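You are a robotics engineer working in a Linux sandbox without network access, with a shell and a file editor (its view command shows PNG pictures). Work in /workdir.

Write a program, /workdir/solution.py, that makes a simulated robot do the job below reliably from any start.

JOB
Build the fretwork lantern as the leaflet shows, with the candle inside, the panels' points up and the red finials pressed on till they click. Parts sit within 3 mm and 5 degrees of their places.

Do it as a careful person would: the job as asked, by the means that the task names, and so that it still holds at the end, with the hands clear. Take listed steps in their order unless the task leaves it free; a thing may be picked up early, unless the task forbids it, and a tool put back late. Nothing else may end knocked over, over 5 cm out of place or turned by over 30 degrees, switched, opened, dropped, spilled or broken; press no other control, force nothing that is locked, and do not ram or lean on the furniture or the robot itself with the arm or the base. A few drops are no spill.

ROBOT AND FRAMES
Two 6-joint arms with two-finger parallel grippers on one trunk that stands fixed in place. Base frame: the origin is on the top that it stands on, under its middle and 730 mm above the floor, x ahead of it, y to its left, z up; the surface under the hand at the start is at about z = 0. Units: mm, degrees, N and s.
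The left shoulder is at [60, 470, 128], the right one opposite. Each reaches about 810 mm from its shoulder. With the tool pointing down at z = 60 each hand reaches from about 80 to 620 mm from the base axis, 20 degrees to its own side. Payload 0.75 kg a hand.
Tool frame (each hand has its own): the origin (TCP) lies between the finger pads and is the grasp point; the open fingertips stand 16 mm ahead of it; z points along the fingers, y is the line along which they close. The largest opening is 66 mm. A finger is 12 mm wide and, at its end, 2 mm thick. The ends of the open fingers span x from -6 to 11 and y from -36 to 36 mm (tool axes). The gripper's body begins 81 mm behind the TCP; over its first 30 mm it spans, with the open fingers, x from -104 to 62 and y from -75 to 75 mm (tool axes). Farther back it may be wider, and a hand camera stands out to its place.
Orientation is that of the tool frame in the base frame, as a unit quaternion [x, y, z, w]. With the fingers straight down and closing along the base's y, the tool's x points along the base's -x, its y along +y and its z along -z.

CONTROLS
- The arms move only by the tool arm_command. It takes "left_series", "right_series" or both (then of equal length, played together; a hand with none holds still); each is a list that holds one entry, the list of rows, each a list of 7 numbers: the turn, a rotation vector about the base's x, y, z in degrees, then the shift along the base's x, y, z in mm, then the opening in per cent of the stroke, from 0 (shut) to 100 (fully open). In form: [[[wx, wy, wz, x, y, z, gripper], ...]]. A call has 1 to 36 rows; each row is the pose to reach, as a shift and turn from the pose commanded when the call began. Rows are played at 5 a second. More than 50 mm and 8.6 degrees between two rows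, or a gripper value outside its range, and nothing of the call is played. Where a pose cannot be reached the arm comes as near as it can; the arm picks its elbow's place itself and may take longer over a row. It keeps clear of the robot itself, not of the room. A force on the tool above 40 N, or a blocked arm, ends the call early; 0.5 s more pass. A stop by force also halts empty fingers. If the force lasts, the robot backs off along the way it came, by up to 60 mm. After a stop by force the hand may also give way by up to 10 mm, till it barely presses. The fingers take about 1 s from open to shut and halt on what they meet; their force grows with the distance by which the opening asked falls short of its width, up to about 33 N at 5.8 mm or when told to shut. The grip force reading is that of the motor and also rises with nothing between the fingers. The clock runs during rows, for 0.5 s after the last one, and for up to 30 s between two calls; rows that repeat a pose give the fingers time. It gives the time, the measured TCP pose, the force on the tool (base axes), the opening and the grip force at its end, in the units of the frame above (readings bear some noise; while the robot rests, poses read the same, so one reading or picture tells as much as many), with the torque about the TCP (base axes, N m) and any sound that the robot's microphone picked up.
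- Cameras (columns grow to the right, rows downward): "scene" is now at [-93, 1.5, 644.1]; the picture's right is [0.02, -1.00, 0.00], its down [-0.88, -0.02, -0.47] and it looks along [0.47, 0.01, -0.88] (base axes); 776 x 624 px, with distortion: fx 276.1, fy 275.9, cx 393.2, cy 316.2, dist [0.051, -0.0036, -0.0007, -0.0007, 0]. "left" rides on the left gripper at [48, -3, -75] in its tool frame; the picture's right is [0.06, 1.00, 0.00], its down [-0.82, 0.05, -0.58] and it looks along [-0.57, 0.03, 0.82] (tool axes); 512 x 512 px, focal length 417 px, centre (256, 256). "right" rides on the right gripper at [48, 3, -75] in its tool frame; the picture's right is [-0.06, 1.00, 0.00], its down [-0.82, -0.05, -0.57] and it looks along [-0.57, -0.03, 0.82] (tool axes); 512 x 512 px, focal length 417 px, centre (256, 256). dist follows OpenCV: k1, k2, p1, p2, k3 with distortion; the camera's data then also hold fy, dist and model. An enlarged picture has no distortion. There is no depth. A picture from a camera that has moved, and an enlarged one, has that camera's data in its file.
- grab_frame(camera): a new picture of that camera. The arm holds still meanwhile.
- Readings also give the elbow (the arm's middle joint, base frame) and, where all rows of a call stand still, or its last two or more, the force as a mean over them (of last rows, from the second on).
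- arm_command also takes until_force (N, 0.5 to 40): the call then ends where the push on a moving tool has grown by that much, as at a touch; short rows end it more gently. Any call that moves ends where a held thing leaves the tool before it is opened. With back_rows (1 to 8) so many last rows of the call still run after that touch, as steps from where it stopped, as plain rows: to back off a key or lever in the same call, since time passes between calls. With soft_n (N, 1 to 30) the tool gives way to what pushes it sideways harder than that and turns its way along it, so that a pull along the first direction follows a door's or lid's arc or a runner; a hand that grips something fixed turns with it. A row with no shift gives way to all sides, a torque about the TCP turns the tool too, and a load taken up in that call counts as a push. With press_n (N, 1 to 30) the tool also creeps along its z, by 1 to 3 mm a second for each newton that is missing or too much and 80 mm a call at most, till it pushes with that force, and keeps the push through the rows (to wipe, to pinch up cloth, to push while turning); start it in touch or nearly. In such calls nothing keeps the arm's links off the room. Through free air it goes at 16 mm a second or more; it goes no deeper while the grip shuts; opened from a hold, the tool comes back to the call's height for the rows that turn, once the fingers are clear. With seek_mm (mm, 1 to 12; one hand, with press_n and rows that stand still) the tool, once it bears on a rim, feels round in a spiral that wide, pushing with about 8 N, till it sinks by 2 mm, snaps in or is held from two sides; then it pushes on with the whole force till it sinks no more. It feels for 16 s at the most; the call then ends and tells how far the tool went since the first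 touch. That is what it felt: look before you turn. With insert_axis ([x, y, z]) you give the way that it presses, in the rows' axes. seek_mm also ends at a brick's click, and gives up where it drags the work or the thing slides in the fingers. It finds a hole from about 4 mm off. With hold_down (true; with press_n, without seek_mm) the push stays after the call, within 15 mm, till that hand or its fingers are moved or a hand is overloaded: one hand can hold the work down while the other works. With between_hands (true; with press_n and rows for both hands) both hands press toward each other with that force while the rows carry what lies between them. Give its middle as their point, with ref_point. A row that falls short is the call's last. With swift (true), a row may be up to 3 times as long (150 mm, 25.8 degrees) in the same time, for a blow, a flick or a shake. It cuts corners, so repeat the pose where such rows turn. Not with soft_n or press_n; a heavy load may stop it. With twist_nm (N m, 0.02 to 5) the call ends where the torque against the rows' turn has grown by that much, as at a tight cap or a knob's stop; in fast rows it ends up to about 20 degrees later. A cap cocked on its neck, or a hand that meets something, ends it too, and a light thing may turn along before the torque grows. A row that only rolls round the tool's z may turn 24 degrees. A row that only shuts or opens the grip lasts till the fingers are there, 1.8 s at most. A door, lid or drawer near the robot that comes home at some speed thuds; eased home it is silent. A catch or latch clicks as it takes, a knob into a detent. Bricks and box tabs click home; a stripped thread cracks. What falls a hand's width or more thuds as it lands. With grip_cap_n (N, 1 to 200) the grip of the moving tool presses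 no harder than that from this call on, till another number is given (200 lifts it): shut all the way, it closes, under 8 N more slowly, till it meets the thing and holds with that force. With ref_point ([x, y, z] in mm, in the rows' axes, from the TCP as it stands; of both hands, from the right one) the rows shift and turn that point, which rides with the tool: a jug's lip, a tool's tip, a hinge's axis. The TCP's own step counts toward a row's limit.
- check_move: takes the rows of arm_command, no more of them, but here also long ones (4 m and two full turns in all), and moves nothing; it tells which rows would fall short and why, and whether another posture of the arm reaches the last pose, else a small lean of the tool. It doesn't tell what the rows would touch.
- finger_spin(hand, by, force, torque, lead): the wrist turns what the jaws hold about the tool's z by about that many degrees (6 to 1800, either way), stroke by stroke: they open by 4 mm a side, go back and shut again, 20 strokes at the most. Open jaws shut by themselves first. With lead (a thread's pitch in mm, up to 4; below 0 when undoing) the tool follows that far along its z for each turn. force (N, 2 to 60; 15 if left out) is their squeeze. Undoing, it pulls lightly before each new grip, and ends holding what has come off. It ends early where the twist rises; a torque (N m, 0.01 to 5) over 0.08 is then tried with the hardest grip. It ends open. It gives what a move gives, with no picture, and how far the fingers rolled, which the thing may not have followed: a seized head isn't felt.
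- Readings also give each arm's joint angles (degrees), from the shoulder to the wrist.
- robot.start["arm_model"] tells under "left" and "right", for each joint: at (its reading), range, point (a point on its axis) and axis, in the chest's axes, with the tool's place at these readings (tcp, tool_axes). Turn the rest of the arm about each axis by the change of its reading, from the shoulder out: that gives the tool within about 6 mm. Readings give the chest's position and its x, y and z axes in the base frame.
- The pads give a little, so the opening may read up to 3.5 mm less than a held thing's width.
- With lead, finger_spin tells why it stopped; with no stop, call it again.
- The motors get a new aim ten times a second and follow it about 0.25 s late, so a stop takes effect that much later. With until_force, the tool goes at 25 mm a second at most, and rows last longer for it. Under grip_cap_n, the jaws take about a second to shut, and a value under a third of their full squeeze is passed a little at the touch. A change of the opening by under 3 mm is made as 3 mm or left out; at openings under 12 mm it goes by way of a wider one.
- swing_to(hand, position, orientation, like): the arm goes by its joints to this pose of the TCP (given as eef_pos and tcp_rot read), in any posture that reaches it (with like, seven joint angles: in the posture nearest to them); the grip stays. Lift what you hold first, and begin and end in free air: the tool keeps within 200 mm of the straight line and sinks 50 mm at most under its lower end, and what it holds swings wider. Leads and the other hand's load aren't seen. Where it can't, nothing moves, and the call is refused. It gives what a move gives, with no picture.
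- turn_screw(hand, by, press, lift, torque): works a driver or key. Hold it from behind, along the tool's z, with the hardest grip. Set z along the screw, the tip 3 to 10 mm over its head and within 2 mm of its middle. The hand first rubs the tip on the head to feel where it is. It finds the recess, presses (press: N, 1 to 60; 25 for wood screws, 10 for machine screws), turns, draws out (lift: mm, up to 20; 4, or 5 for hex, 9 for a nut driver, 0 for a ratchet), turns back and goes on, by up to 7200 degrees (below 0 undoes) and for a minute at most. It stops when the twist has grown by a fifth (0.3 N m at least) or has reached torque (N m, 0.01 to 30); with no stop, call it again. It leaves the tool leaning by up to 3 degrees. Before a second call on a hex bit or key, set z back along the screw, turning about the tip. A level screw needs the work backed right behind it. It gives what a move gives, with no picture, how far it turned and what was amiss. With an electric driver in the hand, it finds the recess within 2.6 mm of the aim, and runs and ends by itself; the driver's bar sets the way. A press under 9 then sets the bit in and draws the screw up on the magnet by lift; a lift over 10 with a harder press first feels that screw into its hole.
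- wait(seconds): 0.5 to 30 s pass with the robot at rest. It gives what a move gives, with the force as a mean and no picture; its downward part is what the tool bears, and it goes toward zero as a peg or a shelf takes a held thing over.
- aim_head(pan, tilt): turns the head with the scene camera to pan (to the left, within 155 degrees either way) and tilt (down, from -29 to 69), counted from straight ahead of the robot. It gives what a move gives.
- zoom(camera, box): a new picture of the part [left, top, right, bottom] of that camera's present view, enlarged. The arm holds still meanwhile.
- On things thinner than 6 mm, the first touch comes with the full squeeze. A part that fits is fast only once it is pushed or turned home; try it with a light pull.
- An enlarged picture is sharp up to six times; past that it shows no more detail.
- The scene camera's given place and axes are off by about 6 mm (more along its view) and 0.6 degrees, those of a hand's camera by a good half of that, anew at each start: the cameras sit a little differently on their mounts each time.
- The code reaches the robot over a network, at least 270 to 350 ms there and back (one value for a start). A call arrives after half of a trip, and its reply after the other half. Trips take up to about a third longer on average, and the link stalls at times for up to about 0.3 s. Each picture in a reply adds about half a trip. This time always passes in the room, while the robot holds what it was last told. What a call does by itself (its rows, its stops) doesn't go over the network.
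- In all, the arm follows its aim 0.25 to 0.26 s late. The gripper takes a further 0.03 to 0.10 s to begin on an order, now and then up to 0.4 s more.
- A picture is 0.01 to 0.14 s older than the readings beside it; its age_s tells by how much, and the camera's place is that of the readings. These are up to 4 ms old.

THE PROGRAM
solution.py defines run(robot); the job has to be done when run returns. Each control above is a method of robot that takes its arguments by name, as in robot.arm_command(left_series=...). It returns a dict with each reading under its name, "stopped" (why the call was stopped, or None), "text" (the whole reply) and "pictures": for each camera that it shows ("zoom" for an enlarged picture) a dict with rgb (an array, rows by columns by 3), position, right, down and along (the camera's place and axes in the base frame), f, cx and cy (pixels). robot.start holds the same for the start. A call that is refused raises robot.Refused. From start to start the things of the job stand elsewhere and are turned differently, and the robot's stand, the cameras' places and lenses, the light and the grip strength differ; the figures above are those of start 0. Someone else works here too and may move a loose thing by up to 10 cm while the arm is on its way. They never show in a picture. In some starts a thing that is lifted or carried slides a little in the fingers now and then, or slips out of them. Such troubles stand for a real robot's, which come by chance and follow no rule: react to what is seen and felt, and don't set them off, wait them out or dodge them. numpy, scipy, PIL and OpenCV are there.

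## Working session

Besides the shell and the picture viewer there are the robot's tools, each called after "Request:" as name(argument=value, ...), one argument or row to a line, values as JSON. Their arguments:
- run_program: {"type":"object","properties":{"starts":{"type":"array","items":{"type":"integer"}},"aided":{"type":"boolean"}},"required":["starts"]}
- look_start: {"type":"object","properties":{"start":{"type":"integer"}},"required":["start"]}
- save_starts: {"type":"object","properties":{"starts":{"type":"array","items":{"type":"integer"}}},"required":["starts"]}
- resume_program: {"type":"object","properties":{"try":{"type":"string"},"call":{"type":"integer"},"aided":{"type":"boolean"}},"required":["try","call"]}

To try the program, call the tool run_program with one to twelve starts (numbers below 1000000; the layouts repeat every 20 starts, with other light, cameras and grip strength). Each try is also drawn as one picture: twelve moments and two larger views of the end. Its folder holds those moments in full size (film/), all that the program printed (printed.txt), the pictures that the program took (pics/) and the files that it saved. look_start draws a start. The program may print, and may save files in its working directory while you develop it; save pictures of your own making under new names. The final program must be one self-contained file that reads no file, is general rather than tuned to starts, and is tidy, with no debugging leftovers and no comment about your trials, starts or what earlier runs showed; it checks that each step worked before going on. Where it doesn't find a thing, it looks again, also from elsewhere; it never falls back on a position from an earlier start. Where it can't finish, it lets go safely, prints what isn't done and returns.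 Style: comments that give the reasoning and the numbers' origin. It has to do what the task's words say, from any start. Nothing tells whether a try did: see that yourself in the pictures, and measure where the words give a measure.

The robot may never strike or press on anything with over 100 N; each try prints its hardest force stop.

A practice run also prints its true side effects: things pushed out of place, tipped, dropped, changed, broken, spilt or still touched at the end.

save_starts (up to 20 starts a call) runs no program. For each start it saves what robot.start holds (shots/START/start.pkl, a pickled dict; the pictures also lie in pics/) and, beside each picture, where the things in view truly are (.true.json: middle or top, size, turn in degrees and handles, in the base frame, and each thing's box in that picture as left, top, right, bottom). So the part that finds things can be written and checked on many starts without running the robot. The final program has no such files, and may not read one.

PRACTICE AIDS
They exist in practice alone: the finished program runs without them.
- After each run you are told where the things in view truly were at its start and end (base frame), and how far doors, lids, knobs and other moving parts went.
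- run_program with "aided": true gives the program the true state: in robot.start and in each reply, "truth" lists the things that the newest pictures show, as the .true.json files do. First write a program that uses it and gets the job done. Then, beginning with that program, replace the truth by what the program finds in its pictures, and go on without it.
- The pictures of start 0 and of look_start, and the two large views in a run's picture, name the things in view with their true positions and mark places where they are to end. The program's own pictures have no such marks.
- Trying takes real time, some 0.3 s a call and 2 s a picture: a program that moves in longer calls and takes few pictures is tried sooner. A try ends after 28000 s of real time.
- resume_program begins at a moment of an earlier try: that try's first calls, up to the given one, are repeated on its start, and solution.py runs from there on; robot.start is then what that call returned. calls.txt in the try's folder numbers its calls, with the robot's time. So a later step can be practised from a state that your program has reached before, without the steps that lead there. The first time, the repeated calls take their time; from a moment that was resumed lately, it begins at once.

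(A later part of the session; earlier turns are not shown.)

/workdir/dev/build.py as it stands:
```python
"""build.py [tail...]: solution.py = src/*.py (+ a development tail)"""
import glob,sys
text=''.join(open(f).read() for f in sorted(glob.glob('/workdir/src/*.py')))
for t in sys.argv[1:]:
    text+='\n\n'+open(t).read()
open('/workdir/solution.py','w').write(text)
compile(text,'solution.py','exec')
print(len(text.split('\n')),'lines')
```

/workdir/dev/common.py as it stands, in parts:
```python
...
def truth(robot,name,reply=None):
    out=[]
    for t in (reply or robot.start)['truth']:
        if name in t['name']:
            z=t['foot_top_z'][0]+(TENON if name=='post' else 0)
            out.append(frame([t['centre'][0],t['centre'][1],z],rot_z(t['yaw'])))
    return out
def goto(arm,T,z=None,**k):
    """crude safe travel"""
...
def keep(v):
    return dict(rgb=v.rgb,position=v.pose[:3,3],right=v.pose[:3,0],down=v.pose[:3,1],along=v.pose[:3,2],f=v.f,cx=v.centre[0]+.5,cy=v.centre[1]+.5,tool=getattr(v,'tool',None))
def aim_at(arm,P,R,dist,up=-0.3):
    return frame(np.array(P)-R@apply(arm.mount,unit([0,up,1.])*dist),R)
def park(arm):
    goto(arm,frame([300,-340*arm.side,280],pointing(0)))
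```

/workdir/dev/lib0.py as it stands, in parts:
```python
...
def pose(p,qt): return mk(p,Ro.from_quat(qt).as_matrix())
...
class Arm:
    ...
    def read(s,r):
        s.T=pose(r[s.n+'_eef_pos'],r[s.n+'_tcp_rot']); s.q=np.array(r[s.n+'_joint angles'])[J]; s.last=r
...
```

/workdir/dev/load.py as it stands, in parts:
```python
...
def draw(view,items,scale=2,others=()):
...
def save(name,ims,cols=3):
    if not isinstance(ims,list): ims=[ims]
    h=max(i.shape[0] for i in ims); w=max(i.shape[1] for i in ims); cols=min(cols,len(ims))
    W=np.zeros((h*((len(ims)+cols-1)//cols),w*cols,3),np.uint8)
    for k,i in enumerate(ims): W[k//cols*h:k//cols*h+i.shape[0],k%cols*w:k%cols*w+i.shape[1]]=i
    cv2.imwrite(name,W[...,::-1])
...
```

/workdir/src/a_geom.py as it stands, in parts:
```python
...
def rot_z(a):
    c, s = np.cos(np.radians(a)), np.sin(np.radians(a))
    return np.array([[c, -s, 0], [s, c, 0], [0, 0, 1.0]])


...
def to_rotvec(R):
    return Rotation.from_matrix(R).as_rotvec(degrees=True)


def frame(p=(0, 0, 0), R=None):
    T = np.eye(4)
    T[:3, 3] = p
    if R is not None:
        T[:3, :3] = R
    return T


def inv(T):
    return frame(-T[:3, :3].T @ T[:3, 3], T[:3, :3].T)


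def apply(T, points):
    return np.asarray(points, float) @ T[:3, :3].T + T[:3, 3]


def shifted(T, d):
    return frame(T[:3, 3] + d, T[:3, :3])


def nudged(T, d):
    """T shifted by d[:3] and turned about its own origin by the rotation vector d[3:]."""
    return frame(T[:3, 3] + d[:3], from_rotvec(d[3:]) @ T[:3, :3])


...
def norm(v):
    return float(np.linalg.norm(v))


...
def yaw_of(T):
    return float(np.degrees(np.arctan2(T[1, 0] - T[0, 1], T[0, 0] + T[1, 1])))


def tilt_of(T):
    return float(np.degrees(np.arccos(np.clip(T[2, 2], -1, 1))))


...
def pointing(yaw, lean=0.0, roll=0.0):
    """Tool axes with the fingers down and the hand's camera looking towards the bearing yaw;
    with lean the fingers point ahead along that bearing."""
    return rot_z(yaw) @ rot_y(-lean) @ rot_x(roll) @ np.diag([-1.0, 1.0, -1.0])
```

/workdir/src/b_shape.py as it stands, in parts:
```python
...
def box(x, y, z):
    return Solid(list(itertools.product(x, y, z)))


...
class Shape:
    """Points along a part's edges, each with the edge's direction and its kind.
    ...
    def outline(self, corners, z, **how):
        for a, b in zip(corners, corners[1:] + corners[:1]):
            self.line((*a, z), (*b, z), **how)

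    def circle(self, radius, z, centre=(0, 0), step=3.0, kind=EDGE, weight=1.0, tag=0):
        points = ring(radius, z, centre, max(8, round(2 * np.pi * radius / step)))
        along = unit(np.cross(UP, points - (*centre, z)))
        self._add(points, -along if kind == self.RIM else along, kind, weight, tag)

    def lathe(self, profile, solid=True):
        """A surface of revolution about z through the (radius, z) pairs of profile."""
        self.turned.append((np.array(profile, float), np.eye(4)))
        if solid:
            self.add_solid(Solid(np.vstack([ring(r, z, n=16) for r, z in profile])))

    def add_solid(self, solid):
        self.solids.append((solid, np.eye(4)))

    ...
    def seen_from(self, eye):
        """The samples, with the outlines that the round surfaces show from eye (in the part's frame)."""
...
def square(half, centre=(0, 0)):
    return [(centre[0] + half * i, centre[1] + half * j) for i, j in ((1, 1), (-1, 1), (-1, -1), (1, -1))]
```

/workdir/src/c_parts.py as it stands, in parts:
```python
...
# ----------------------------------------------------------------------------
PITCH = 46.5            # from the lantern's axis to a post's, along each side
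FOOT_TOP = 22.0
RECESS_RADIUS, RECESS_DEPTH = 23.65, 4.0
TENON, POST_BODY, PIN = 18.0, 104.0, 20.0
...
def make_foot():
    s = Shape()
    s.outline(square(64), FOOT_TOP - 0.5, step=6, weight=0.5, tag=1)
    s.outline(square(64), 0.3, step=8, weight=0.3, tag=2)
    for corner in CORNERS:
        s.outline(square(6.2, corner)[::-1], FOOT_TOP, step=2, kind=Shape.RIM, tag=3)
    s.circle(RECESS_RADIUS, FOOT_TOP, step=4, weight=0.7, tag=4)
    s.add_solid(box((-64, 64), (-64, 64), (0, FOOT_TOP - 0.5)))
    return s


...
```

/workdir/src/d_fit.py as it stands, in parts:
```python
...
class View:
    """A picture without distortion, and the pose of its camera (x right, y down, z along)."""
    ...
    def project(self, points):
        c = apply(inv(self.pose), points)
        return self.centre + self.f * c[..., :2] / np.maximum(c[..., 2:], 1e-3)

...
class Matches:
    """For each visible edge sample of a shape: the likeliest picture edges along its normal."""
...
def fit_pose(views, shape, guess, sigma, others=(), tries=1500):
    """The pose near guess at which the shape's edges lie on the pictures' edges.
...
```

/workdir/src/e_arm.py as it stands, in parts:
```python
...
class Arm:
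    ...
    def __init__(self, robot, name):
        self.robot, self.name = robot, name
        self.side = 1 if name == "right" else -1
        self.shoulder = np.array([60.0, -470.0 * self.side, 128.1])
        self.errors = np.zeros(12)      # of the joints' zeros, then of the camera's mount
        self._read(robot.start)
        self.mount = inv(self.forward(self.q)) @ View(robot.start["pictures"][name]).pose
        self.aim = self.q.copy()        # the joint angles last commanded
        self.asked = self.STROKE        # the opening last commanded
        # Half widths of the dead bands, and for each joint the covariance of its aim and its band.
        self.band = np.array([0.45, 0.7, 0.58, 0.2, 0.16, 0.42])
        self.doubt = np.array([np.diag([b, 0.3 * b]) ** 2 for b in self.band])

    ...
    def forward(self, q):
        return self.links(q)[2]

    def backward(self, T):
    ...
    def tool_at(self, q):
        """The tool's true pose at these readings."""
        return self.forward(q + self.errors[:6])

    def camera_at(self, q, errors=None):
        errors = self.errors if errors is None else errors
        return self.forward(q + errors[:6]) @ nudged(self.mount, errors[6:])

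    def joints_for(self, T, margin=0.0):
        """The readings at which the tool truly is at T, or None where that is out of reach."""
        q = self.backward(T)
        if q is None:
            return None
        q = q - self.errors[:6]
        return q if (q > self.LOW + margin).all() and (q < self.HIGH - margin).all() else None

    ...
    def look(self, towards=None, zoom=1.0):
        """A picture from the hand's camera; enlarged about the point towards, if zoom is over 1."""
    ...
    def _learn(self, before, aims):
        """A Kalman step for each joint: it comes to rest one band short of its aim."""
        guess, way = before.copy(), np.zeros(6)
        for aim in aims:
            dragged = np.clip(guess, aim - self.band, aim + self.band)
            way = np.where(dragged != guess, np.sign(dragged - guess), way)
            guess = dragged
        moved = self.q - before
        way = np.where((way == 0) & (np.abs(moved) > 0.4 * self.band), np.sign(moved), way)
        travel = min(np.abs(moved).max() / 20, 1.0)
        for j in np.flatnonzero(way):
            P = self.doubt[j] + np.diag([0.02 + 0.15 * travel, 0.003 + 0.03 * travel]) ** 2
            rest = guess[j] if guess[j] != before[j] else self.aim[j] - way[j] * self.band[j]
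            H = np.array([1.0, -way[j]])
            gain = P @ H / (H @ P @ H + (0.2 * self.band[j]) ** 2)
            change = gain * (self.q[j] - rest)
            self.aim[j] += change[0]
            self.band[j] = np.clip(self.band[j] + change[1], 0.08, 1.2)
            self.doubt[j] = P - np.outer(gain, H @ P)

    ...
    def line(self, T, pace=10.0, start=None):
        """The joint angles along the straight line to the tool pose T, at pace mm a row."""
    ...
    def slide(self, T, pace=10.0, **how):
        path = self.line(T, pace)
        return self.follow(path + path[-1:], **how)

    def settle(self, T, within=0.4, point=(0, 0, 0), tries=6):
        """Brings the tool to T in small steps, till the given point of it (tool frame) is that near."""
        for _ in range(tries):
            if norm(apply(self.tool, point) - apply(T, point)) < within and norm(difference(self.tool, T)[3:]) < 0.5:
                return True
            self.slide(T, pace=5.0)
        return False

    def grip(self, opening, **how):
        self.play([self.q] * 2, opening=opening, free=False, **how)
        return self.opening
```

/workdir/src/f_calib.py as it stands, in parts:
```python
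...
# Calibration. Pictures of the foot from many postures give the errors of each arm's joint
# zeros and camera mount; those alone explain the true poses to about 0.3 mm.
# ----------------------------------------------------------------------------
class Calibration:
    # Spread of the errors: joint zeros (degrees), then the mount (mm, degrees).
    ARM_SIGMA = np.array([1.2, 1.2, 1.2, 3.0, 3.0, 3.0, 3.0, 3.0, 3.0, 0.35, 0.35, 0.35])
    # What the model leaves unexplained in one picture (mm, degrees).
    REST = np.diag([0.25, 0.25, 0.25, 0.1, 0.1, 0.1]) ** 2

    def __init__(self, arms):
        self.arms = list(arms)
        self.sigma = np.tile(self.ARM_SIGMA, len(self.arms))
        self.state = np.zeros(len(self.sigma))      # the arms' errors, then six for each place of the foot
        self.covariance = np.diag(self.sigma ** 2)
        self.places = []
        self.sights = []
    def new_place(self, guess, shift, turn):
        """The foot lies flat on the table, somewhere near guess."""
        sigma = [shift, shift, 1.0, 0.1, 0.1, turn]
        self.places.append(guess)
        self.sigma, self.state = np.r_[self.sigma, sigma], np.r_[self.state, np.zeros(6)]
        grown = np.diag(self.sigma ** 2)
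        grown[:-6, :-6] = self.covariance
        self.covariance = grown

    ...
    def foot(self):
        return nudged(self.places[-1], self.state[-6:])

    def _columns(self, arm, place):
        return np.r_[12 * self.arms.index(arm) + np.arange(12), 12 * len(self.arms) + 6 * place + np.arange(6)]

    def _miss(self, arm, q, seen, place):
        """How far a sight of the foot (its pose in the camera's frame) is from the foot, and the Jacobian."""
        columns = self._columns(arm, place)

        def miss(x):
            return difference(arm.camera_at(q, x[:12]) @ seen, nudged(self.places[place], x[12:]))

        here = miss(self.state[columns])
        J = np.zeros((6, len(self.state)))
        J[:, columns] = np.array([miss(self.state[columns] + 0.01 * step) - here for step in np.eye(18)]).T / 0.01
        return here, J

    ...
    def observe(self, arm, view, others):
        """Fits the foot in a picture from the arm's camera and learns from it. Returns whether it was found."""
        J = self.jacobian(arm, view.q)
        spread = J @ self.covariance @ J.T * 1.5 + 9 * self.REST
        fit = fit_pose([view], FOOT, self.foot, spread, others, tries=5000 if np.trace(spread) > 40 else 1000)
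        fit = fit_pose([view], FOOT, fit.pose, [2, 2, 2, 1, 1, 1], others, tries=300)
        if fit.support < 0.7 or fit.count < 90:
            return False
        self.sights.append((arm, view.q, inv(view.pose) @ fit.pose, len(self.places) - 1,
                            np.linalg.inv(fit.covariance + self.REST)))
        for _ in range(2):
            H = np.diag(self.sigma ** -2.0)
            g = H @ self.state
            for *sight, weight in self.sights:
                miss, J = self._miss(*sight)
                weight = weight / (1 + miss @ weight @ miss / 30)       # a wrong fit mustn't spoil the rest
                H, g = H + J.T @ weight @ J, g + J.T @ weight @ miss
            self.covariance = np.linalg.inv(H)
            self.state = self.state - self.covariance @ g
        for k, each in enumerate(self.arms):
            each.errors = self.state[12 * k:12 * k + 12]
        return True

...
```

View /tmp/m.png

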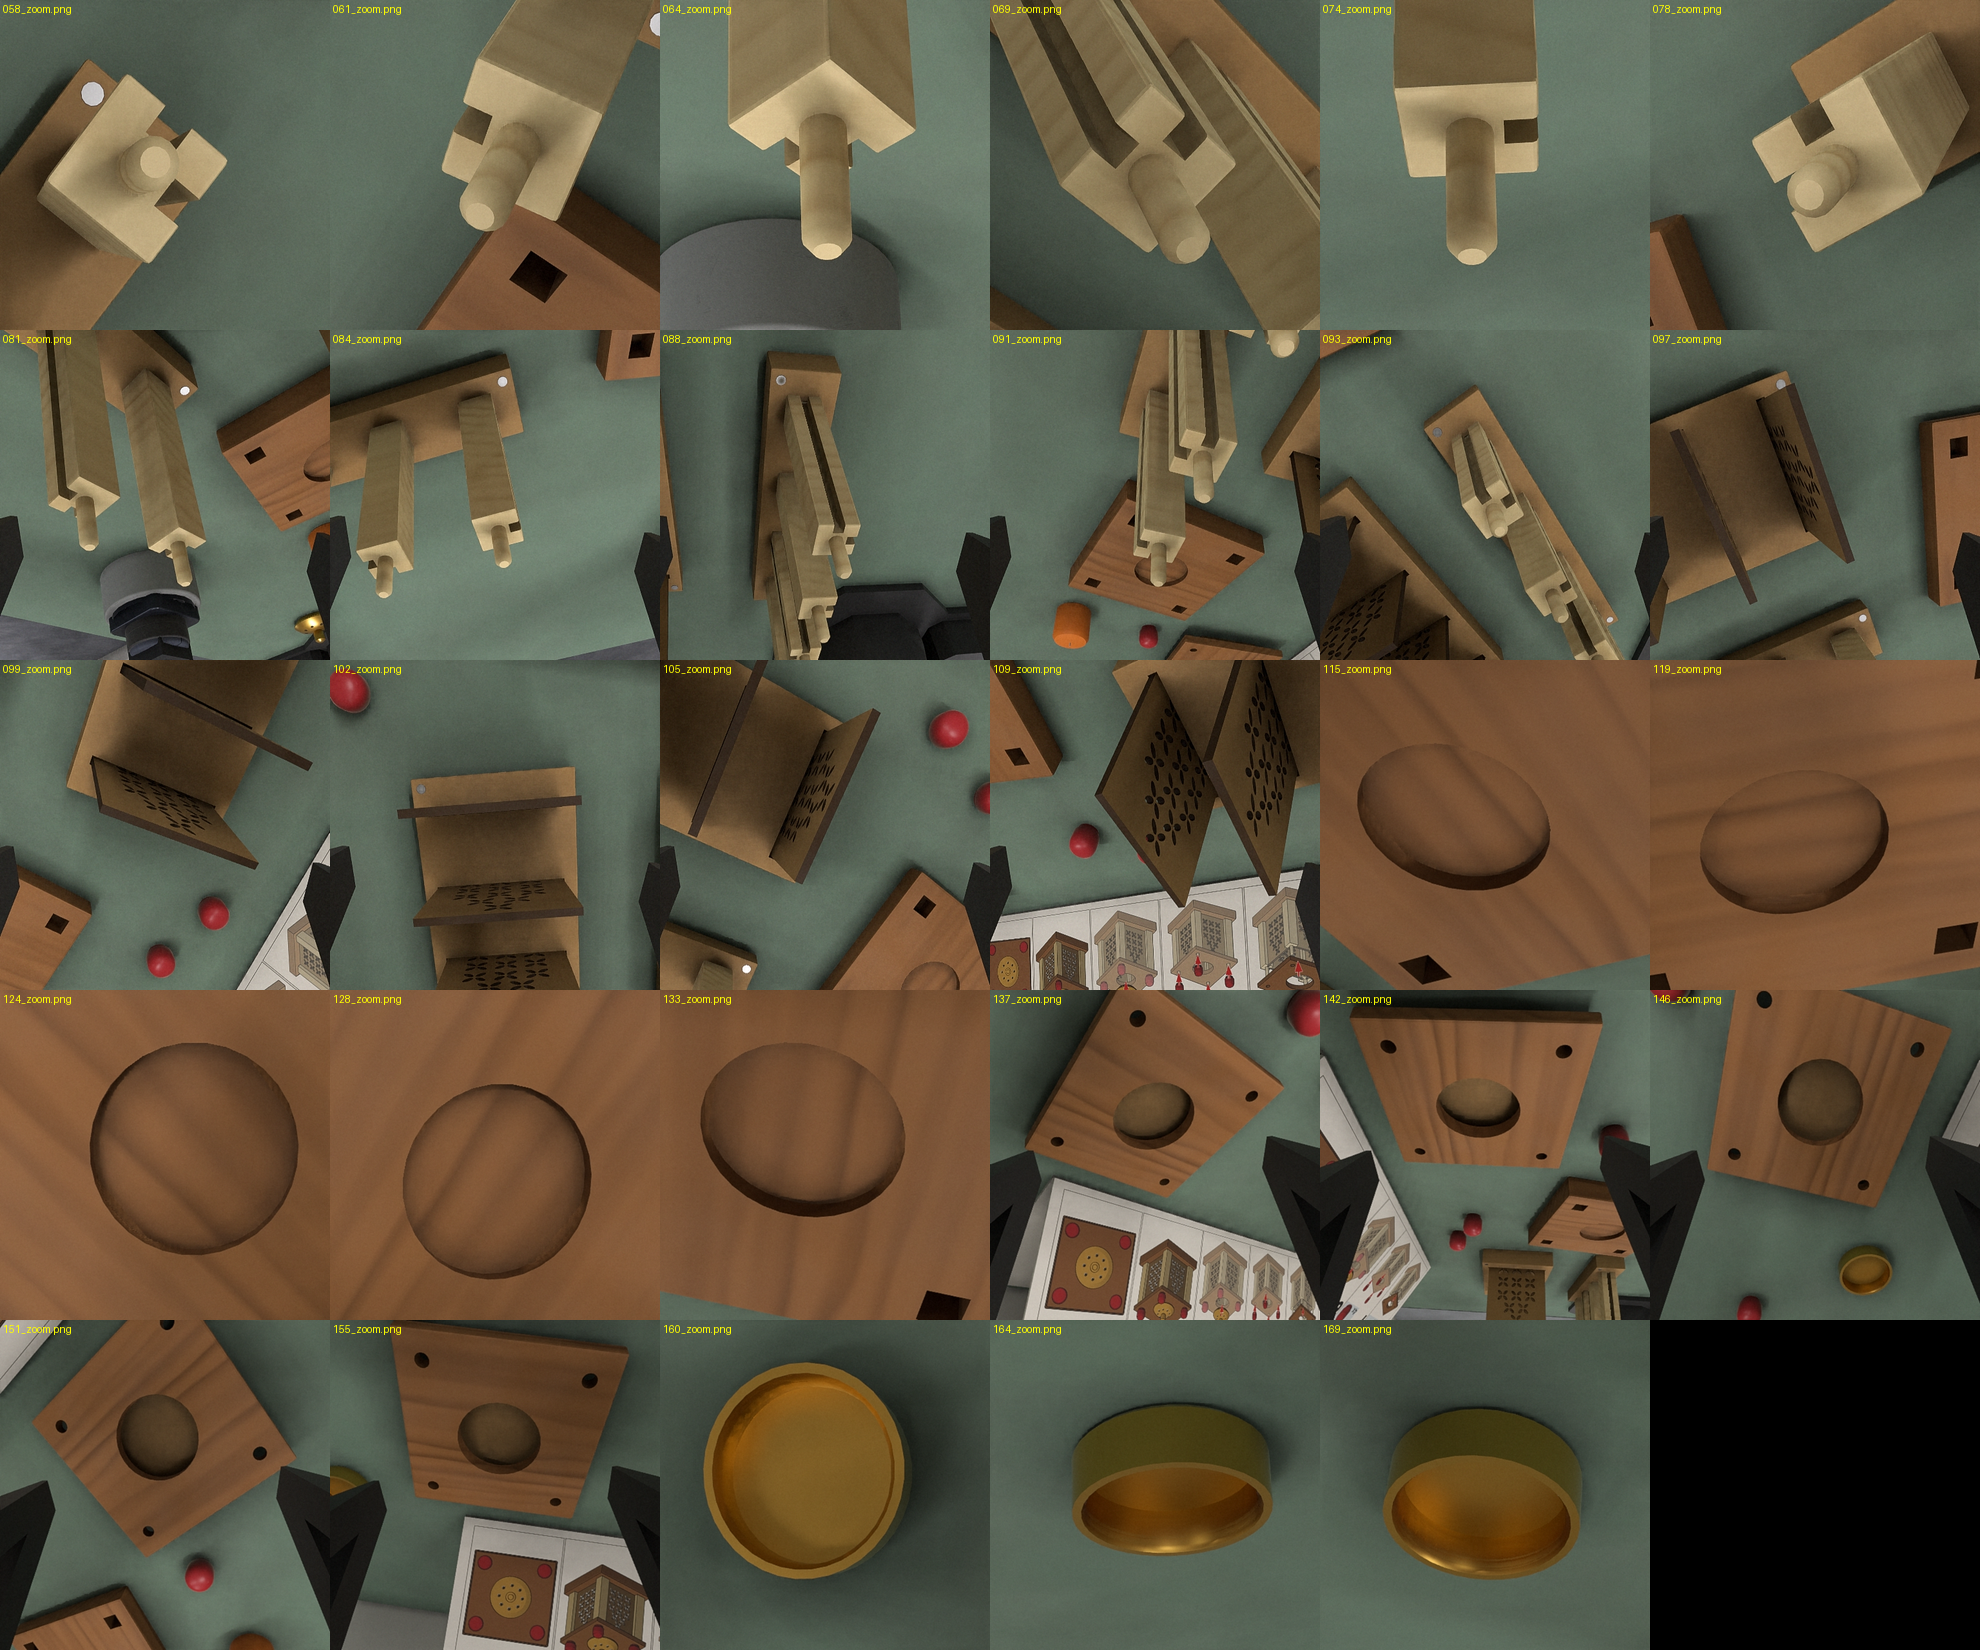

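```bash
cd /workdir; cat >> dev/load.py <<'E'
import json
def picture(path):
    d=json.load(open(path[:-4]+'.json')); d['rgb']=cv2.imread(path)[...,::-1].copy(); return d
class Rb:
    def __init__(s,start): s.start=pickle.load(open(f'/workdir/shots/{start}/start.pkl','rb'))
def handview(arm,path):
    v=View(picture(path)); v.q=arm.backward(v.pose@inv(arm.mount)); v.pose=arm.camera_at(v.q); v.tool=arm.tool_at(v.q); return v
def measure(views,make,p0,T,sig=(6,6,6,2,2,4),others=(),cam=(.3,.3,.3,.1,.1,.1),psig=1.0,its=6,win=1.0,verbose=True):
    """fit the parameters of make(**p) and one pose; each view may be a little off"""
    p=dict(p0); keys=list(p)
    T=fit_pose(views,make(**p),T,list(sig),others,tries=3000).pose
    D=np.zeros((len(views),6)); n=len(keys); N=n+6+6*len(views)
    for it in range(its):
        sh=make(**p); shs=[make(**{**p,k:p[k]+1e-3}) for k in keys]
        H=np.zeros((N,N)); g=np.zeros(N); rs=[]
        for i,v in enumerate(views):
            P=nudged(T,D[i]); m=Matches(v,sh,P,others,np.eye(6)*.3)
            if not m.count: continue
            eye=apply(inv(P),v.eye); rows=sh.seen_from(eye)
            idx=np.argmin(((m.rows[:,None,:6]-rows[None,:,:6])**2).sum(2),axis=1)
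            Jp=np.zeros((m.count,n))
            for k,s2 in enumerate(shs):
                r2=s2.seen_from(eye)
                if len(r2)==len(rows): Jp[:,k]=((v.project(apply(P,r2[idx,:3]))-m.uv)*m.normal).sum(1)/1e-3
            wd=np.hypot(.6,m.scale*max(.15,win*.6**it))
            a=m.strength*np.exp(-.5*(m.offset/wd[:,None])**2); k=a.argmax(1); o=m.offset[np.arange(m.count),k]; w=(a.max(1)/(a.max(1)+.2))/wd**2/3
            J=np.zeros((m.count,N)); J[:,:n]=Jp; J[:,n:n+6]=m.jacobian; J[:,n+6+6*i:n+12+6*i]=m.jacobian
            H+=J.T@(J*w[:,None]); g+=J.T@(w*o); rs.append(np.mean(a.max(1)>.15))
        pr=np.r_[np.full(n,psig**-2),np.full(6,1e-2),np.tile(np.array(cam)**-2.,len(views))]
        x0=np.r_[[p[k]-p0[k] for k in keys],np.zeros(6),D.ravel()]
        C=np.linalg.inv(H+np.diag(pr)); x=C@(g-pr*x0)
        for k,key in enumerate(keys): p[key]+=x[k]
        T=nudged(T,x[n:n+6]); D+=x[n+6:].reshape(-1,6)
    if verbose:
        print(' '.join(f'{k}={p[k]:.2f}({np.sqrt(C[i,i]):.2f})' for i,k in enumerate(keys))); print('  pose',T[:3,3],round(yaw_of(T),2),round(tilt_of(T),2),'support',np.round(rs,2))
    return p,T,[nudged(T,d) for d in D]
E
python3 - <<'E'
s=open('/workdir/src/c_parts.py').read()
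s=s.replace("PITCH = 46.5 ","PITCH = 46.0 ").replace("s.outline(square(64), FOOT_TOP - 0.5,","s.outline(square(63.55), FOOT_TOP - 0.45,").replace("s.outline(square(64), 0.3,","s.outline(square(63.7), 0.45,").replace("square(6.2, corner)","square(6.05, corner)").replace("23.65, 4.0","23.4, 4.0")
s=s.replace("s.add_solid(box((-64, 64), (-64, 64), (0, FOOT_TOP - 0.5)))","s.add_solid(box((-63.5, 63.5), (-63.5, 63.5), (0.5, FOOT_TOP - 0.5)))")
open('/workdir/src/c_parts.py','w').write(s)
E
python3 /tmp/b.py; python3 /tmp/c.py | grep -E 'plain|base'
```

```text
0 75 78 [5.25 3.44 0.72] 0.9571073495013422
{1: np.float64(-0.05), 2: np.float64(0.02), 3: np.float64(0.03), 4: np.float64(0.05)}
3 75 78 [-4.72  0.29 -1.  ] -0.16662881097093418
{1: np.float64(-0.04), 2: np.float64(0.0), 3: np.float64(0.05), 4: np.float64(0.04)}
6 77 78 [3.59 3.12 0.02] 0.19789430314997958
{1: np.float64(-0.01), 2: np.float64(-0.02), 3: np.float64(0.12), 4: np.float64(0.02)}
0 l plain      rms [0.11 0.12 0.16 0.04 0.05 0.01] q [ 0.3  0.3 -0.6  0.5  1.7 -0.3] m [ 3.   0.6 -2.1  0.  -0.2 -0. ] F [-5.3 -1.8] [0. 0. 0. 0. 0. 0. 0.]
0 l sag+f+base rms [0.11 0.11 0.15 0.04 0.05 0.01] q [ 0.2  0.3 -0.5  0.5  1.7 -0.4] m [ 2.6  0.7 -1.5  0.1 -0.2 -0. ] F [-0. -0.] [-0.  -0.2  0.  -0.3  5.2  1.7 -0.7]
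0 r plain      rms [0.14 0.15 0.18 0.08 0.09 0.04] q [-1.9 -0.2  0.2  5.2 -1.2 -0.5] m [ 1.9 -0.   0.3  0.4  0.6 -0. ] F [6.7 4.5] [0. 0. 0. 0. 0. 0. 0.]
0 r sag+f+base rms [0.14 0.14 0.17 0.08 0.08 0.04] q [-2.  -0.2  0.3  5.2 -1.2 -0.5] m [ 1.9 -0.   0.6  0.4  0.6 -0. ] F [0. 0.] [ 0.  -0.2  0.1  0.  -6.9 -4.6  0.8]
3 l plain      rms [0.14 0.18 0.19 0.05 0.08 0.03] q [ 1.2  0.6 -0.4 -3.6 -0.5 -3. ] m [-1.1 -1.1 -2.7 -0.2  0.2  0. ] F [0.9 3.7] [0. 0. 0. 0. 0. 0. 0.]
3 l sag+f+base rms [0.13 0.19 0.18 0.05 0.08 0.03] q [ 1.2  0.5 -0.6 -3.6 -0.5 -3. ] m [-0.8 -1.1 -3.5 -0.2  0.2  0. ] F [0. 0.] [ 0.1  0.5 -0.1  0.3 -0.7 -3.8 -0.5]
3 r plain      rms [0.1  0.14 0.18 0.04 0.04 0.02] q [ 0.2  0.2 -0.3 -1.7  2.1 -2.9] m [-2.4  1.8  2.5 -0.  -0.  -0.1] F [-3.4 -1.3] [0. 0. 0. 0. 0. 0. 0.]
3 r sag+f+base rms [0.1  0.13 0.18 0.04 0.04 0.02] q [ 0.2  0.2 -0.2 -1.7  2.2 -2.9] m [-2.4  1.8  2.5 -0.  -0.  -0.1] F [-0. -0.] [-0.  -0.2  0.  -0.   3.3  1.4 -0.5]
6 l plain      rms [0.15 0.12 0.17 0.06 0.08 0.03] q [ 0.9  0.2 -0.2 -3.5 -0.8  1. ] m [ 0.  -1.7 -4.3 -0.2 -0.3  0. ] F [4.1 2.8] [0. 0. 0. 0. 0. 0. 0.]
6 l sag+f+base rms [0.15 0.11 0.17 0.07 0.08 0.03] q [ 0.9  0.3 -0.3 -3.5 -0.8  1. ] m [-0.2 -1.7 -3.7 -0.2 -0.3  0. ] F [0. 0.] [-0.1  0.1  0.1 -0.2 -4.2 -2.6  0.3]
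6 r plain      rms [0.14 0.12 0.17 0.06 0.07 0.04] q [-0.2  0.   0.   1.4 -2.2 -0.4] m [-3.2 -0.2 -2.4 -0.   0.2 -0. ] F [5.1 2.2] [0. 0. 0. 0. 0. 0. 0.]
6 r sag+f+base rms [0.13 0.12 0.18 0.06 0.07 0.03] q [-0.2  0.4  0.1  1.4 -2.3 -0.4] m [-3.3 -0.2 -2.  -0.   0.2 -0. ] F [0. 0.] [-0.2 -0.4  0.1 -0.1 -5.2 -2.7  0.7]
```

```bash
cd /workdir; python3 - <<'E'
s=open('src/e_arm.py').read()
s=s.replace("self.errors = np.zeros(12)      # of the joints' zeros, then of the camera's mount","self.errors = np.zeros(15)      # of the joints' zeros, the camera's mount and the base's place")
s=s.replace("return self.forward(q + self.errors[:6])","return shifted(self.forward(q + self.errors[:6]), self.errors[12:])")
s=s.replace("return self.forward(q + errors[:6]) @ nudged(self.mount, errors[6:])","return shifted(self.forward(q + errors[:6]), errors[12:]) @ nudged(self.mount, errors[6:12])")
s=s.replace("        q = self.backward(T)\n        if q is None","        q = self.backward(shifted(T, -self.errors[12:]))\n        if q is None")
s=s.replace("np.diag([0.02 + 0.15 * travel, 0.003 + 0.03 * travel])","np.diag([0.02 + 0.6 * travel, 0.003 + 0.02 * travel])")
open('src/e_arm.py','w').write(s)
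s=open('src/f_calib.py').read()
s=s.replace("then the mount (mm, degrees).","the mount (mm, degrees) and the base (mm).").replace("0.35, 0.35, 0.35])","0.35, 0.35, 0.35, 4.0, 4.0, 0.7])")
s=s.replace("12 * self.arms.index(arm) + np.arange(12), 12 * len","15 * self.arms.index(arm) + np.arange(15), 15 * len").replace("x[:12]","x[:15]").replace("x[12:]","x[15:]").replace("np.eye(18)","np.eye(21)").replace("self.state[12 * k:12 * k + 12]","self.state[15 * k:15 * k + 15]")
s=s.replace("np.diag([0.25, 0.25, 0.25, 0.1, 0.1, 0.1])","np.diag([0.18, 0.18, 0.18, 0.06, 0.06, 0.06])").replace("zeros and camera mount; those alone explain the true poses to about 0.3 mm.","zeros, camera mount and base; those alone explain the true poses to about 0.2 mm.")
s=s.replace("9 * self.REST","16 * self.REST").replace("sigma = [shift, shift, 1.0, 0.1, 0.1, turn]","sigma = [shift, shift, 0.3, 0.05, 0.05, turn]")
open('src/f_calib.py','w').write(s)
E
cat > /tmp/d.py <<'E'
exec(open('/workdir/dev/load.py').read())
rb=Rb(0); L,R=Arm(rb,'left'),Arm(rb,'right'); cal=Calibration([L,R]); cal.new_place(frame([220,24,0],rot_z(168)),1,.5)
for f in sorted(glob.glob('/workdir/runs/010_start0/pics/*t.png'))[2:]:
    a=L if 'left' in f else R
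    print(int(cal.observe(a,handview(a,f),[])),end='')
print(); print(L.errors,R.errors,cal.foot[:3,3],yaw_of(cal.foot),sep='\n'); print(np.sqrt(np.diag(cal.covariance)))
print(np.array([cal._miss(*s[:4])[0] for s in cal.sights]).std(axis=0))
pickle.dump((L.errors,R.errors,cal.foot),open('/workdir/dev/cal0.pkl','wb'))
Z=sorted(glob.glob('/workdir/runs/010_start0/pics/*zoom.png'))
def post(w=2.4,floor=-5.5,half=10,body=104,r=3.5,pin=20,cz=2.,cr=2.2):
    s=Shape(); h=half
    section=[(h,h),(-h,h),(-h,w),(floor,w),(floor,-w),(-h,-w),(-h,-h),(-w,-h),(-w,floor),(w,floor),(w,-h),(h,-h)]
    s.outline(section,body,step=1.1); s.outline(section,0,step=1.1)
    for x,y in section:
        if max(abs(x),abs(y))==h: s.line((x,y,0),(x,y,body),step=4.1)
    s.lathe([(r,body),(r,body+pin-cz),(cr,body+pin)]); s.circle(cr,body+pin,step=1)
    for x,y in (((floor,h),(floor,h)),((-h,h),(w,h)),((w,h),(-h,h)),((-h,-w),(-h,-w))): s.add_solid(box(x,y,(0,body)))
    return s
V=[handview(L,f) for f in Z[:11]]
p0=dict(w=2.4,floor=-5.2,half=9.9,body=104,r=3.5,pin=20,cz=2.2,cr=2.2)
p,T,Ts=measure(V,post,p0,frame([173,174,22]),sig=(2,2,1,.5,.5,2))
ims=[draw(v,[(post(**p),t)],1) for v,t in zip(V,Ts)]
def panel(hw=40.5,t=2,H=104):
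    s=Shape(); rim=[(hw*i,t*j) for i,j in square(1)]
    s.outline(rim,H,step=2.1)
    for x,y in rim: s.line((x,y,18),(x,y,H),step=3.1)
    s.add_solid(box((-hw,hw),(-t,t),(0,H))); return s
V=[handview(L,f) for f in Z[11:16]]
p,T,Ts=measure(V,panel,dict(hw=40.5,t=2),frame([303,168,4]),sig=(2,2,1,2,.5,2))
ims+=[draw(V[1],[(panel(**p),Ts[1])],1)]
def rec(r=23.4,d=4.,r2=23.4):
    s=Shape(); s.circle(r,22,step=1.5); s.circle(r2,22-d,step=1.5,weight=1); s.outline(square(6.05,(46,46)),22);return s
V=[handview(R,f) for f in Z[16:21]]
p,T,Ts=measure(V,rec,dict(r=23.4,d=4.,r2=23.4),cal.foot,sig=(.3,.3,.3,.1,.1,.1))
def roof(h=61.6,pr=4.,pitch=46,R=23.,t=10):
    s=Shape(); s.outline(square(h),9.55,step=4.1); s.outline(square(h),10.45-t,step=4.1)
    for c in square(pitch): s.circle(pr,10,c,step=1.3,kind=Shape.RIM)
    s.circle(R,10,step=3); s.add_solid(box((-h+.05,h-.05),(-h+.05,h-.05),(10.5-t,9.5))); return s
V=[handview(R,f) for f in Z[21:26]]
p,T,Ts=measure(V,roof,dict(h=61.6,pr=4,pitch=46,R=23.5,t=10),frame([348,-155,12]),sig=(2,2,1,.5,.5,2),win=2)
ims+=[draw(V[k],[(roof(**p),Ts[k])],1) for k in (0,2)]
def cup(R=23.,r=20.,H=14.,b=1.):
    s=Shape(); s.circle(R,H,step=1.5); s.circle(r,H,step=1.5); s.circle(R,b,step=1.5); s.lathe([(R-.02,b),(R-.02,H)]); return s
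V=[handview(R,f) for f in Z[26:29]]
p,T,Ts=measure(V,cup,dict(R=23,r=20.3,H=14.,b=1.),frame([429,-285,0]),sig=(3,3,1,.5,.5,.1))
ims+=[draw(V[k],[(cup(**p),Ts[k])],1) for k in (0,1)]
save('/tmp/m.png',ims,4)
E
python3 /tmp/d.py
```

```text
111111111111111111
[-0.25  0.33 -0.62  0.44  1.72 -0.39  3.05  0.52 -2.52  0.   -0.15 -0.    1.35  0.41 -0.16]
[-1.52 -0.21  0.3   5.24 -1.22 -0.43  2.17 -0.08 -0.05  0.4   0.52 -0.   -2.62 -5.19  0.1 ]
[220.08  24.3    0.01]
168.52673708295237
[0.29 0.1  0.08 0.05 0.08 0.38 0.39 0.53 0.37 0.09 0.08 0.35 2.4  1.23 0.58 0.28 0.09 0.06 0.04 0.07 0.38 0.38 0.53 0.39 0.08 0.08 0.35 2.57 1.22 0.62 0.95 0.95 0.29 0.04 0.04 0.27]
[0.16 0.13 0.24 0.06 0.11 0.05]
w=2.54(0.02) floor=-5.04(0.05) half=9.86(0.01) body=104.43(0.17) r=3.53(0.03) pin=21.24(0.07) cz=2.09(0.33) cr=2.03(0.04)
  pose [172.25 173.98  20.67] 0.23 0.14 support [0.95 1.   1.   0.98 1.   0.96 0.95 0.97 0.94 0.91 0.97]
hw=40.35(0.09) t=2.00(0.02)
  pose [302.36 170.2    4.18] 0.11 2.51 support [0.97 1.   0.99 0.99 0.99]
r=23.46(0.04) d=4.60(0.08) r2=23.29(0.04)
  pose [220.13  24.31   0.1 ] 168.52 0.11 support [0.71 0.73 0.88 0.84 0.75]
h=61.69(0.09) pr=4.06(0.03) pitch=46.02(0.07) R=23.84(0.07) t=10.07(0.14)
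  pose [ 347.9  -154.99   11.29] 0.03 0.17 support [0.85 0.85 0.86 0.88 0.86]
R=22.84(0.05) r=20.77(0.05) H=13.94(0.71) b=1.06(0.71)
  pose [ 429.74 -285.67   -1.11] 0.01 0.1 support [0.98 0.98 0.92]
```

View /tmp/m.png

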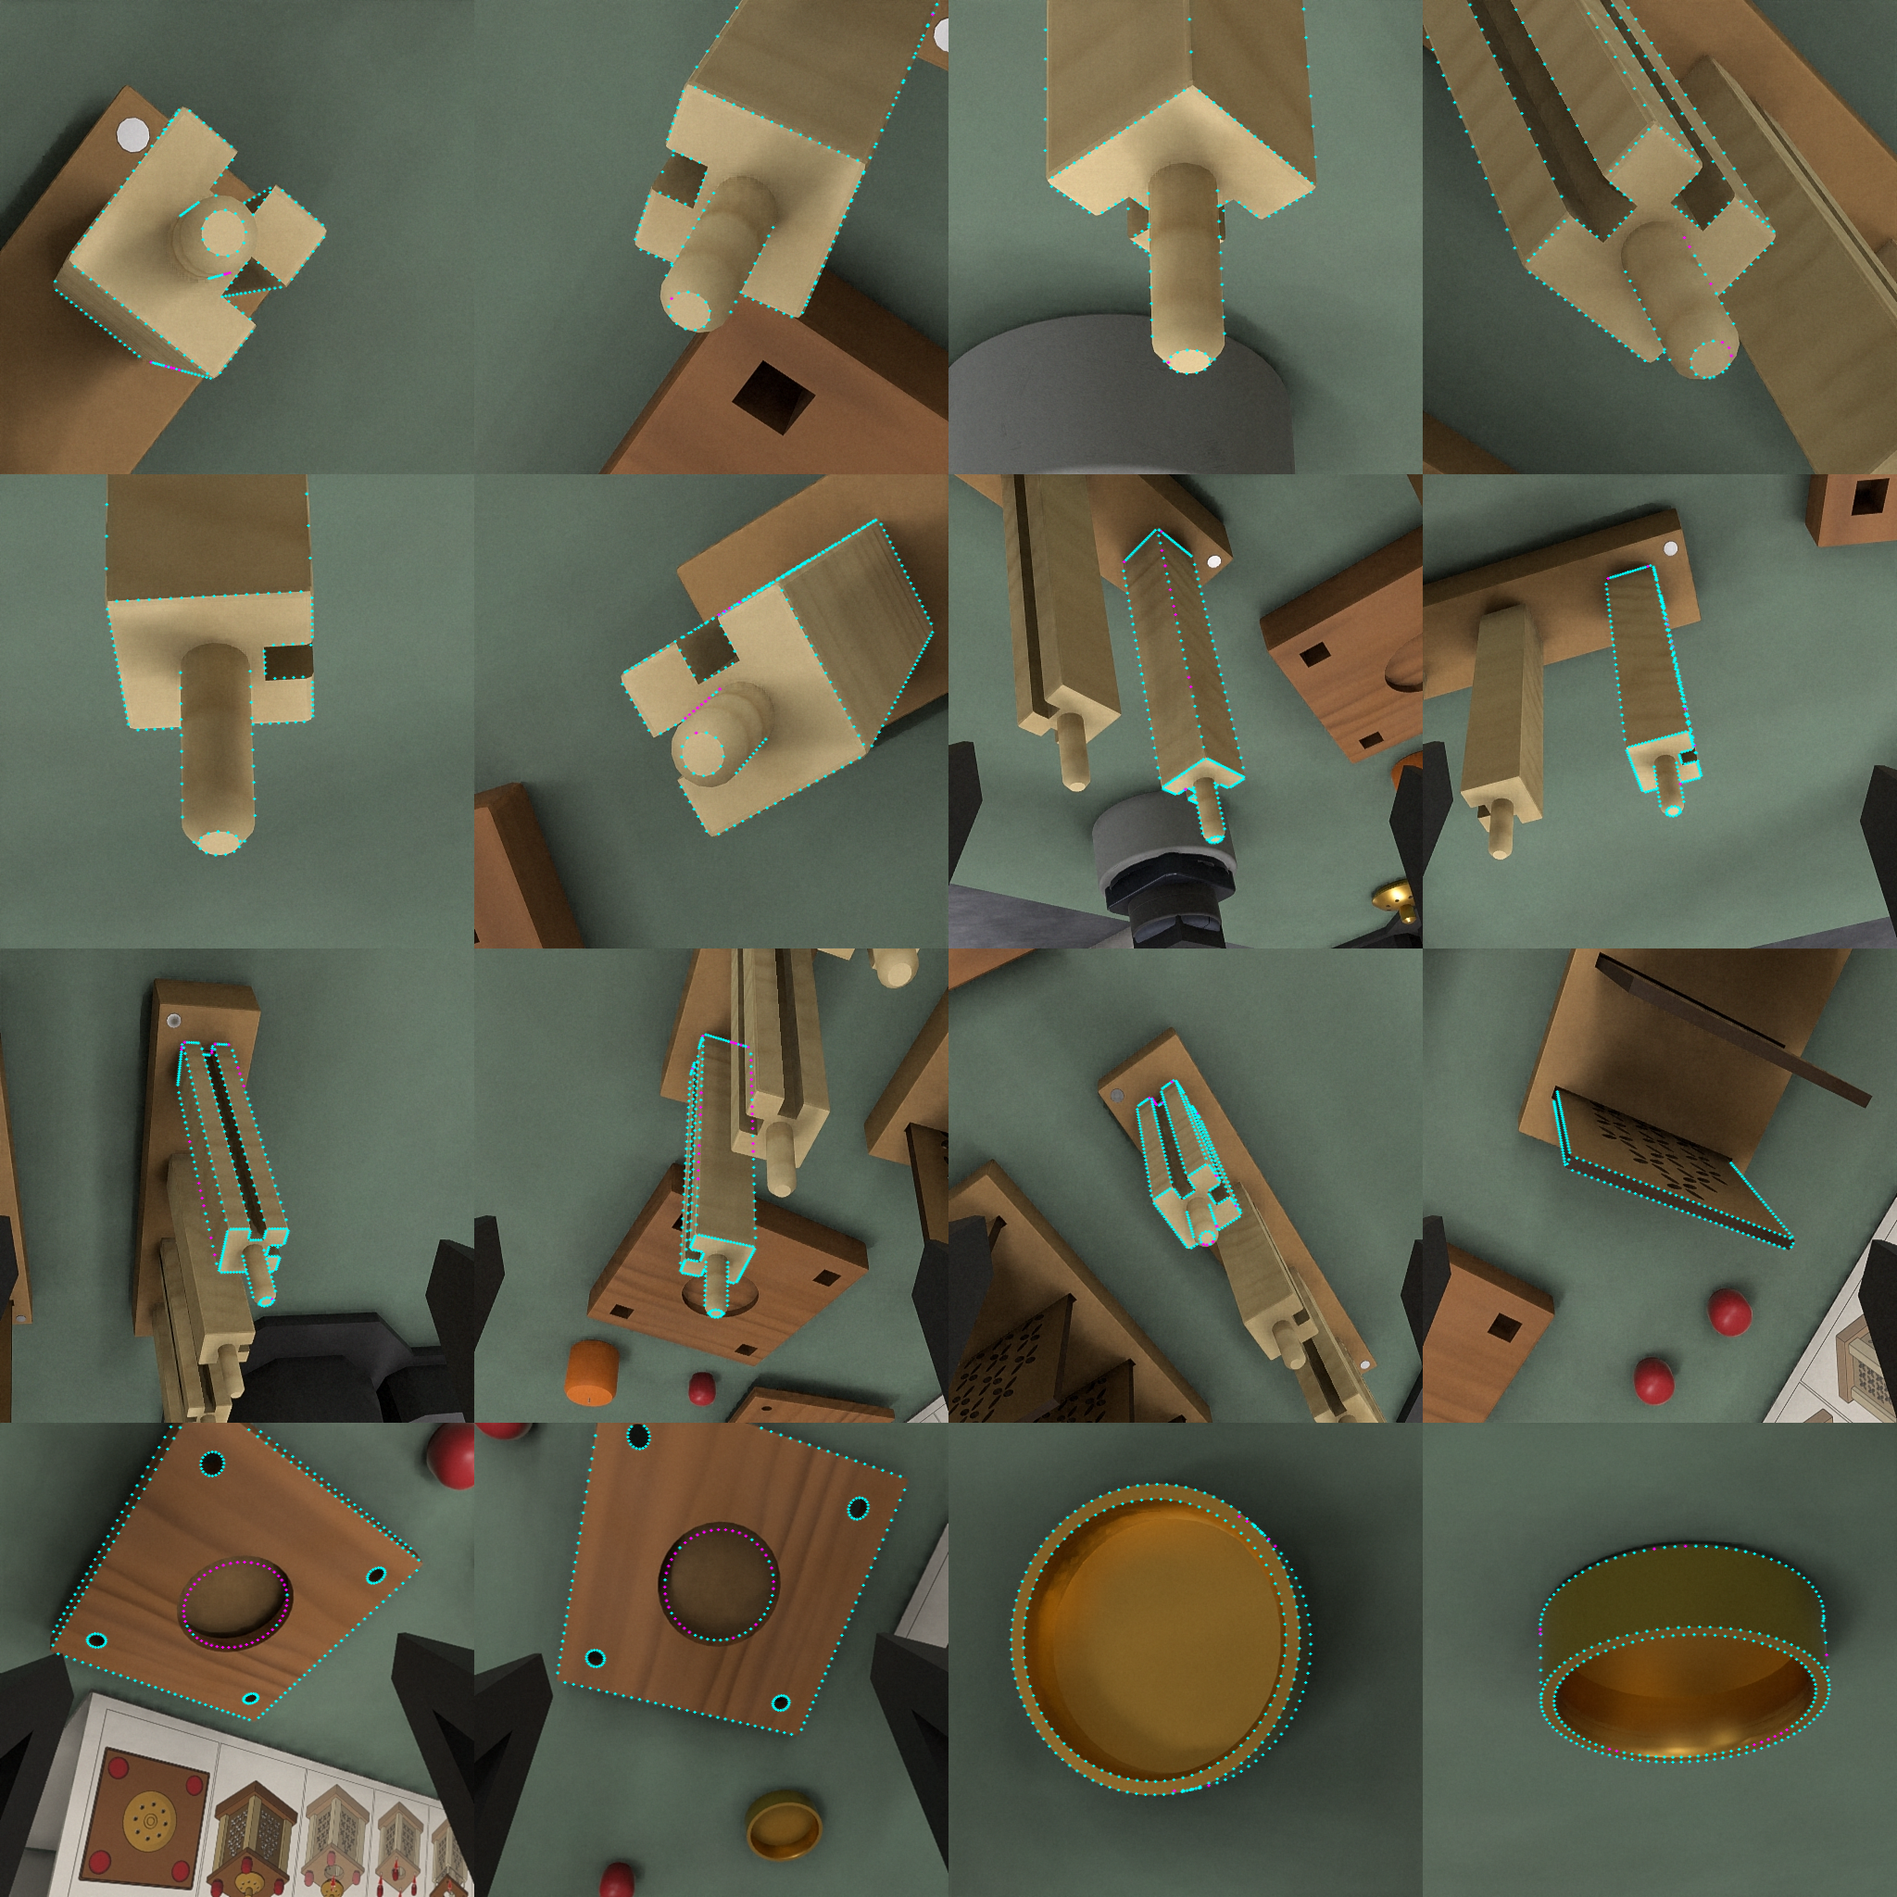

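```bash
cd /workdir; cat > dev/t_measure.py <<'E'
def run(robot):
    L,R=Arm(robot,'left'),Arm(robot,'right')
    L.errors,R.errors,F=pickle.load(open('/workdir/dev/cal0.pkl','rb'))
    park(L);park(R)
    out={}
    rng=np.random.default_rng(0)
    def views(arm,name,P,dist,zoom,n,zmin,T):
        got=0
        for k in range(6000):
            Rm=pointing(rng.uniform(-180,180),rng.uniform(-35,60),rng.uniform(-25,25))
            G=aim_at(arm,P,Rm,dist); q=arm.joints_for(G,3)
            if q is None or arm.joints_for(shifted(G,[0,0,max(0,130-G[2,3])]),3) is None: continue
            body=apply(G,list(itertools.product((-104,62),(-75,75),(-81,-111))))
            if G[2,3]<zmin or body[:,2].min()<zmin+20 or body[:,0].max()>440 or np.hypot(body[:,0],body[:,1]).min()<110 or np.hypot(body[:,0]-60,body[:,1]+470).min()<130: continue
            if any(norm(to_rotvec(v['tool'][:3,:3].T@Rm))<35 for v in out.get(name,(0,[]))[1]): continue
            goto(arm,G,z=130)
            out.setdefault(name,(T,[]))[1].append(keep(arm.look(P,zoom))); got+=1
            if got==n: break
        print(name,got)
        pickle.dump(out,open('views.pkl','wb'))
    for name,P,dist,zoom in (('votive',[0,0,20],210,3),('finial',[0,0,12],190,5),('cowl',[0,0,20],260,3)):
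        T=truth(robot,name)[0]
        views(R,name,apply(T,P),dist,zoom,5,70,T)
    park(R)
    # the right hand as the left camera sees it
    goto(L,frame([300,100,290],pointing(-90,100)),z=280)
    hands=[]
    for yaw,op in ((0,66),(90,66),(-90,0),(0,0),(45,30)):
        goto(R,frame([300,-150,200],pointing(yaw)),z=190); R.grip(op)
        hands.append((keep(L.look()),R.tool,R.opening,keep(L.look(apply(R.tool,[0,0,-25]),2.2))))
    pickle.dump(hands,open('hands.pkl','wb'))
    R.grip(66); park(R); park(L)
    own=[]
    for op in (66,44,22,0):
        L.grip(op); own.append((keep(L.look()),L.opening))
    pickle.dump(own,open('own.pkl','wb'))
    # a post, held and shown to the right camera
    P=truth(robot,'post')[3]
    G=frame(apply(P,[0,0,91]),pointing(0)); L.grip(40); goto(L,shifted(G,[0,0,50]),z=200); L.settle(shifted(G,[0,0,50])); L.slide(G); L.settle(G)
    print('grip',L.grip(0)); L.slide(shifted(G,[0,0,60]),pace=5); goto(L,frame([270,60,250],pointing(0)),z=220)
    held=[keep(L.look())]
    goto(R,frame([270,-140,150],pointing(90,100)),z=150)
    for yaw in (0,-90,-135):
        goto(L,frame([270,60,250],pointing(yaw)))
        held.append((keep(R.look(apply(L.tool,[0,0,95]),6)),keep(R.look(apply(L.tool,[0,0,50]),1.5)),L.tool))
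    pickle.dump(held,open('held.pkl','wb'))
    print(L.band,R.band)
E
python3 dev/build.py dev/common.py dev/t_measure.py
```

```text
828 lines
```

Request:
run_program(
  starts=[0],
  aided=true,
)

```text
start 0: the program ran to its end; ended at 229 s after 117 calls; force stops 0; side effects: lantern post is still touched; picture: runs/011_start0/film.png
truly, at the start (base frame, mm): lantern foot middle [220.0, 24.0, 11.0], turned 168.0 degrees; grooved post middle [173.0, 336.0, 75.0], turned 0.0 degrees; fretwork panel middle [303.0, 322.0, 56.0], turned 0.0 degrees; grooved post middle [173.0, 282.0, 75.0], turned 90.0 degrees; fretwork panel middle [303.0, 268.0, 56.0], turned 0.0 degrees; grooved post middle [173.0, 228.0, 75.0], turned -90.0 degrees; fretwork panel middle [303.0, 218.0, 56.0], turned 0.0 degrees; grooved post middle [173.0, 174.0, 75.0], turned 0.0 degrees; fretwork panel middle [303.0, 168.0, 56.0], turned 0.0 degrees; brass candle cup middle [429.0, -285.0, 7.0], turned 40.0 degrees; votive candle middle [160.0, -102.0, 20.0], turned -34.0 degrees; lantern roof middle [348.0, -155.0, 17.0], turned -90.0 degrees; brass cowl middle [40.0, -316.0, 20.0], turned -137.0 degrees; wooden finial middle [341.0, -352.0, 12.0], turned -132.0 degrees; wooden finial middle [384.0, 98.0, 12.0], turned -40.0 degrees; wooden finial middle [362.0, 46.0, 12.0], turned -123.0 degrees
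truly, at the end (base frame, mm): lantern foot middle [220.0, 24.0, 11.0], turned 168.0 degrees; grooved post middle [173.0, 336.0, 75.0], turned 0.0 degrees; fretwork panel middle [303.0, 322.0, 56.0], turned 0.0 degrees; grooved post middle [173.0, 282.0, 75.0], turned 90.0 degrees; fretwork panel middle [303.0, 268.0, 56.0], turned 0.0 degrees; grooved post middle [173.0, 228.0, 75.0], turned -90.0 degrees; fretwork panel middle [303.0, 218.0, 56.0], turned 0.0 degrees; grooved post middle [273.0, 59.0, 212.0], turned -135.0 degrees; fretwork panel middle [303.0, 168.0, 56.0], turned 0.0 degrees; votive candle middle [160.0, -102.0, 20.0], turned -34.0 degrees; lantern roof middle [348.0, -155.0, 17.0], turned -90.0 degrees; brass cowl middle [40.0, -316.0, 20.0], turned -137.0 degrees; wooden finial middle [384.0, 98.0, 12.0], turned -40.0 degrees; wooden finial middle [362.0, 46.0, 12.0], turned -123.0 degrees; wooden finial middle [249.0, -114.0, 12.0], turned 161.0 degrees; leaflet middle [539.0, 30.0, 133.0], turned -90.0 degrees
votive 5
finial 5
cowl 5
grip 19.4
[0.26 0.59 0.46 0.08 0.13 0.33] [0.12 0.44 0.42 0.09 0.1  0.3 ]
```

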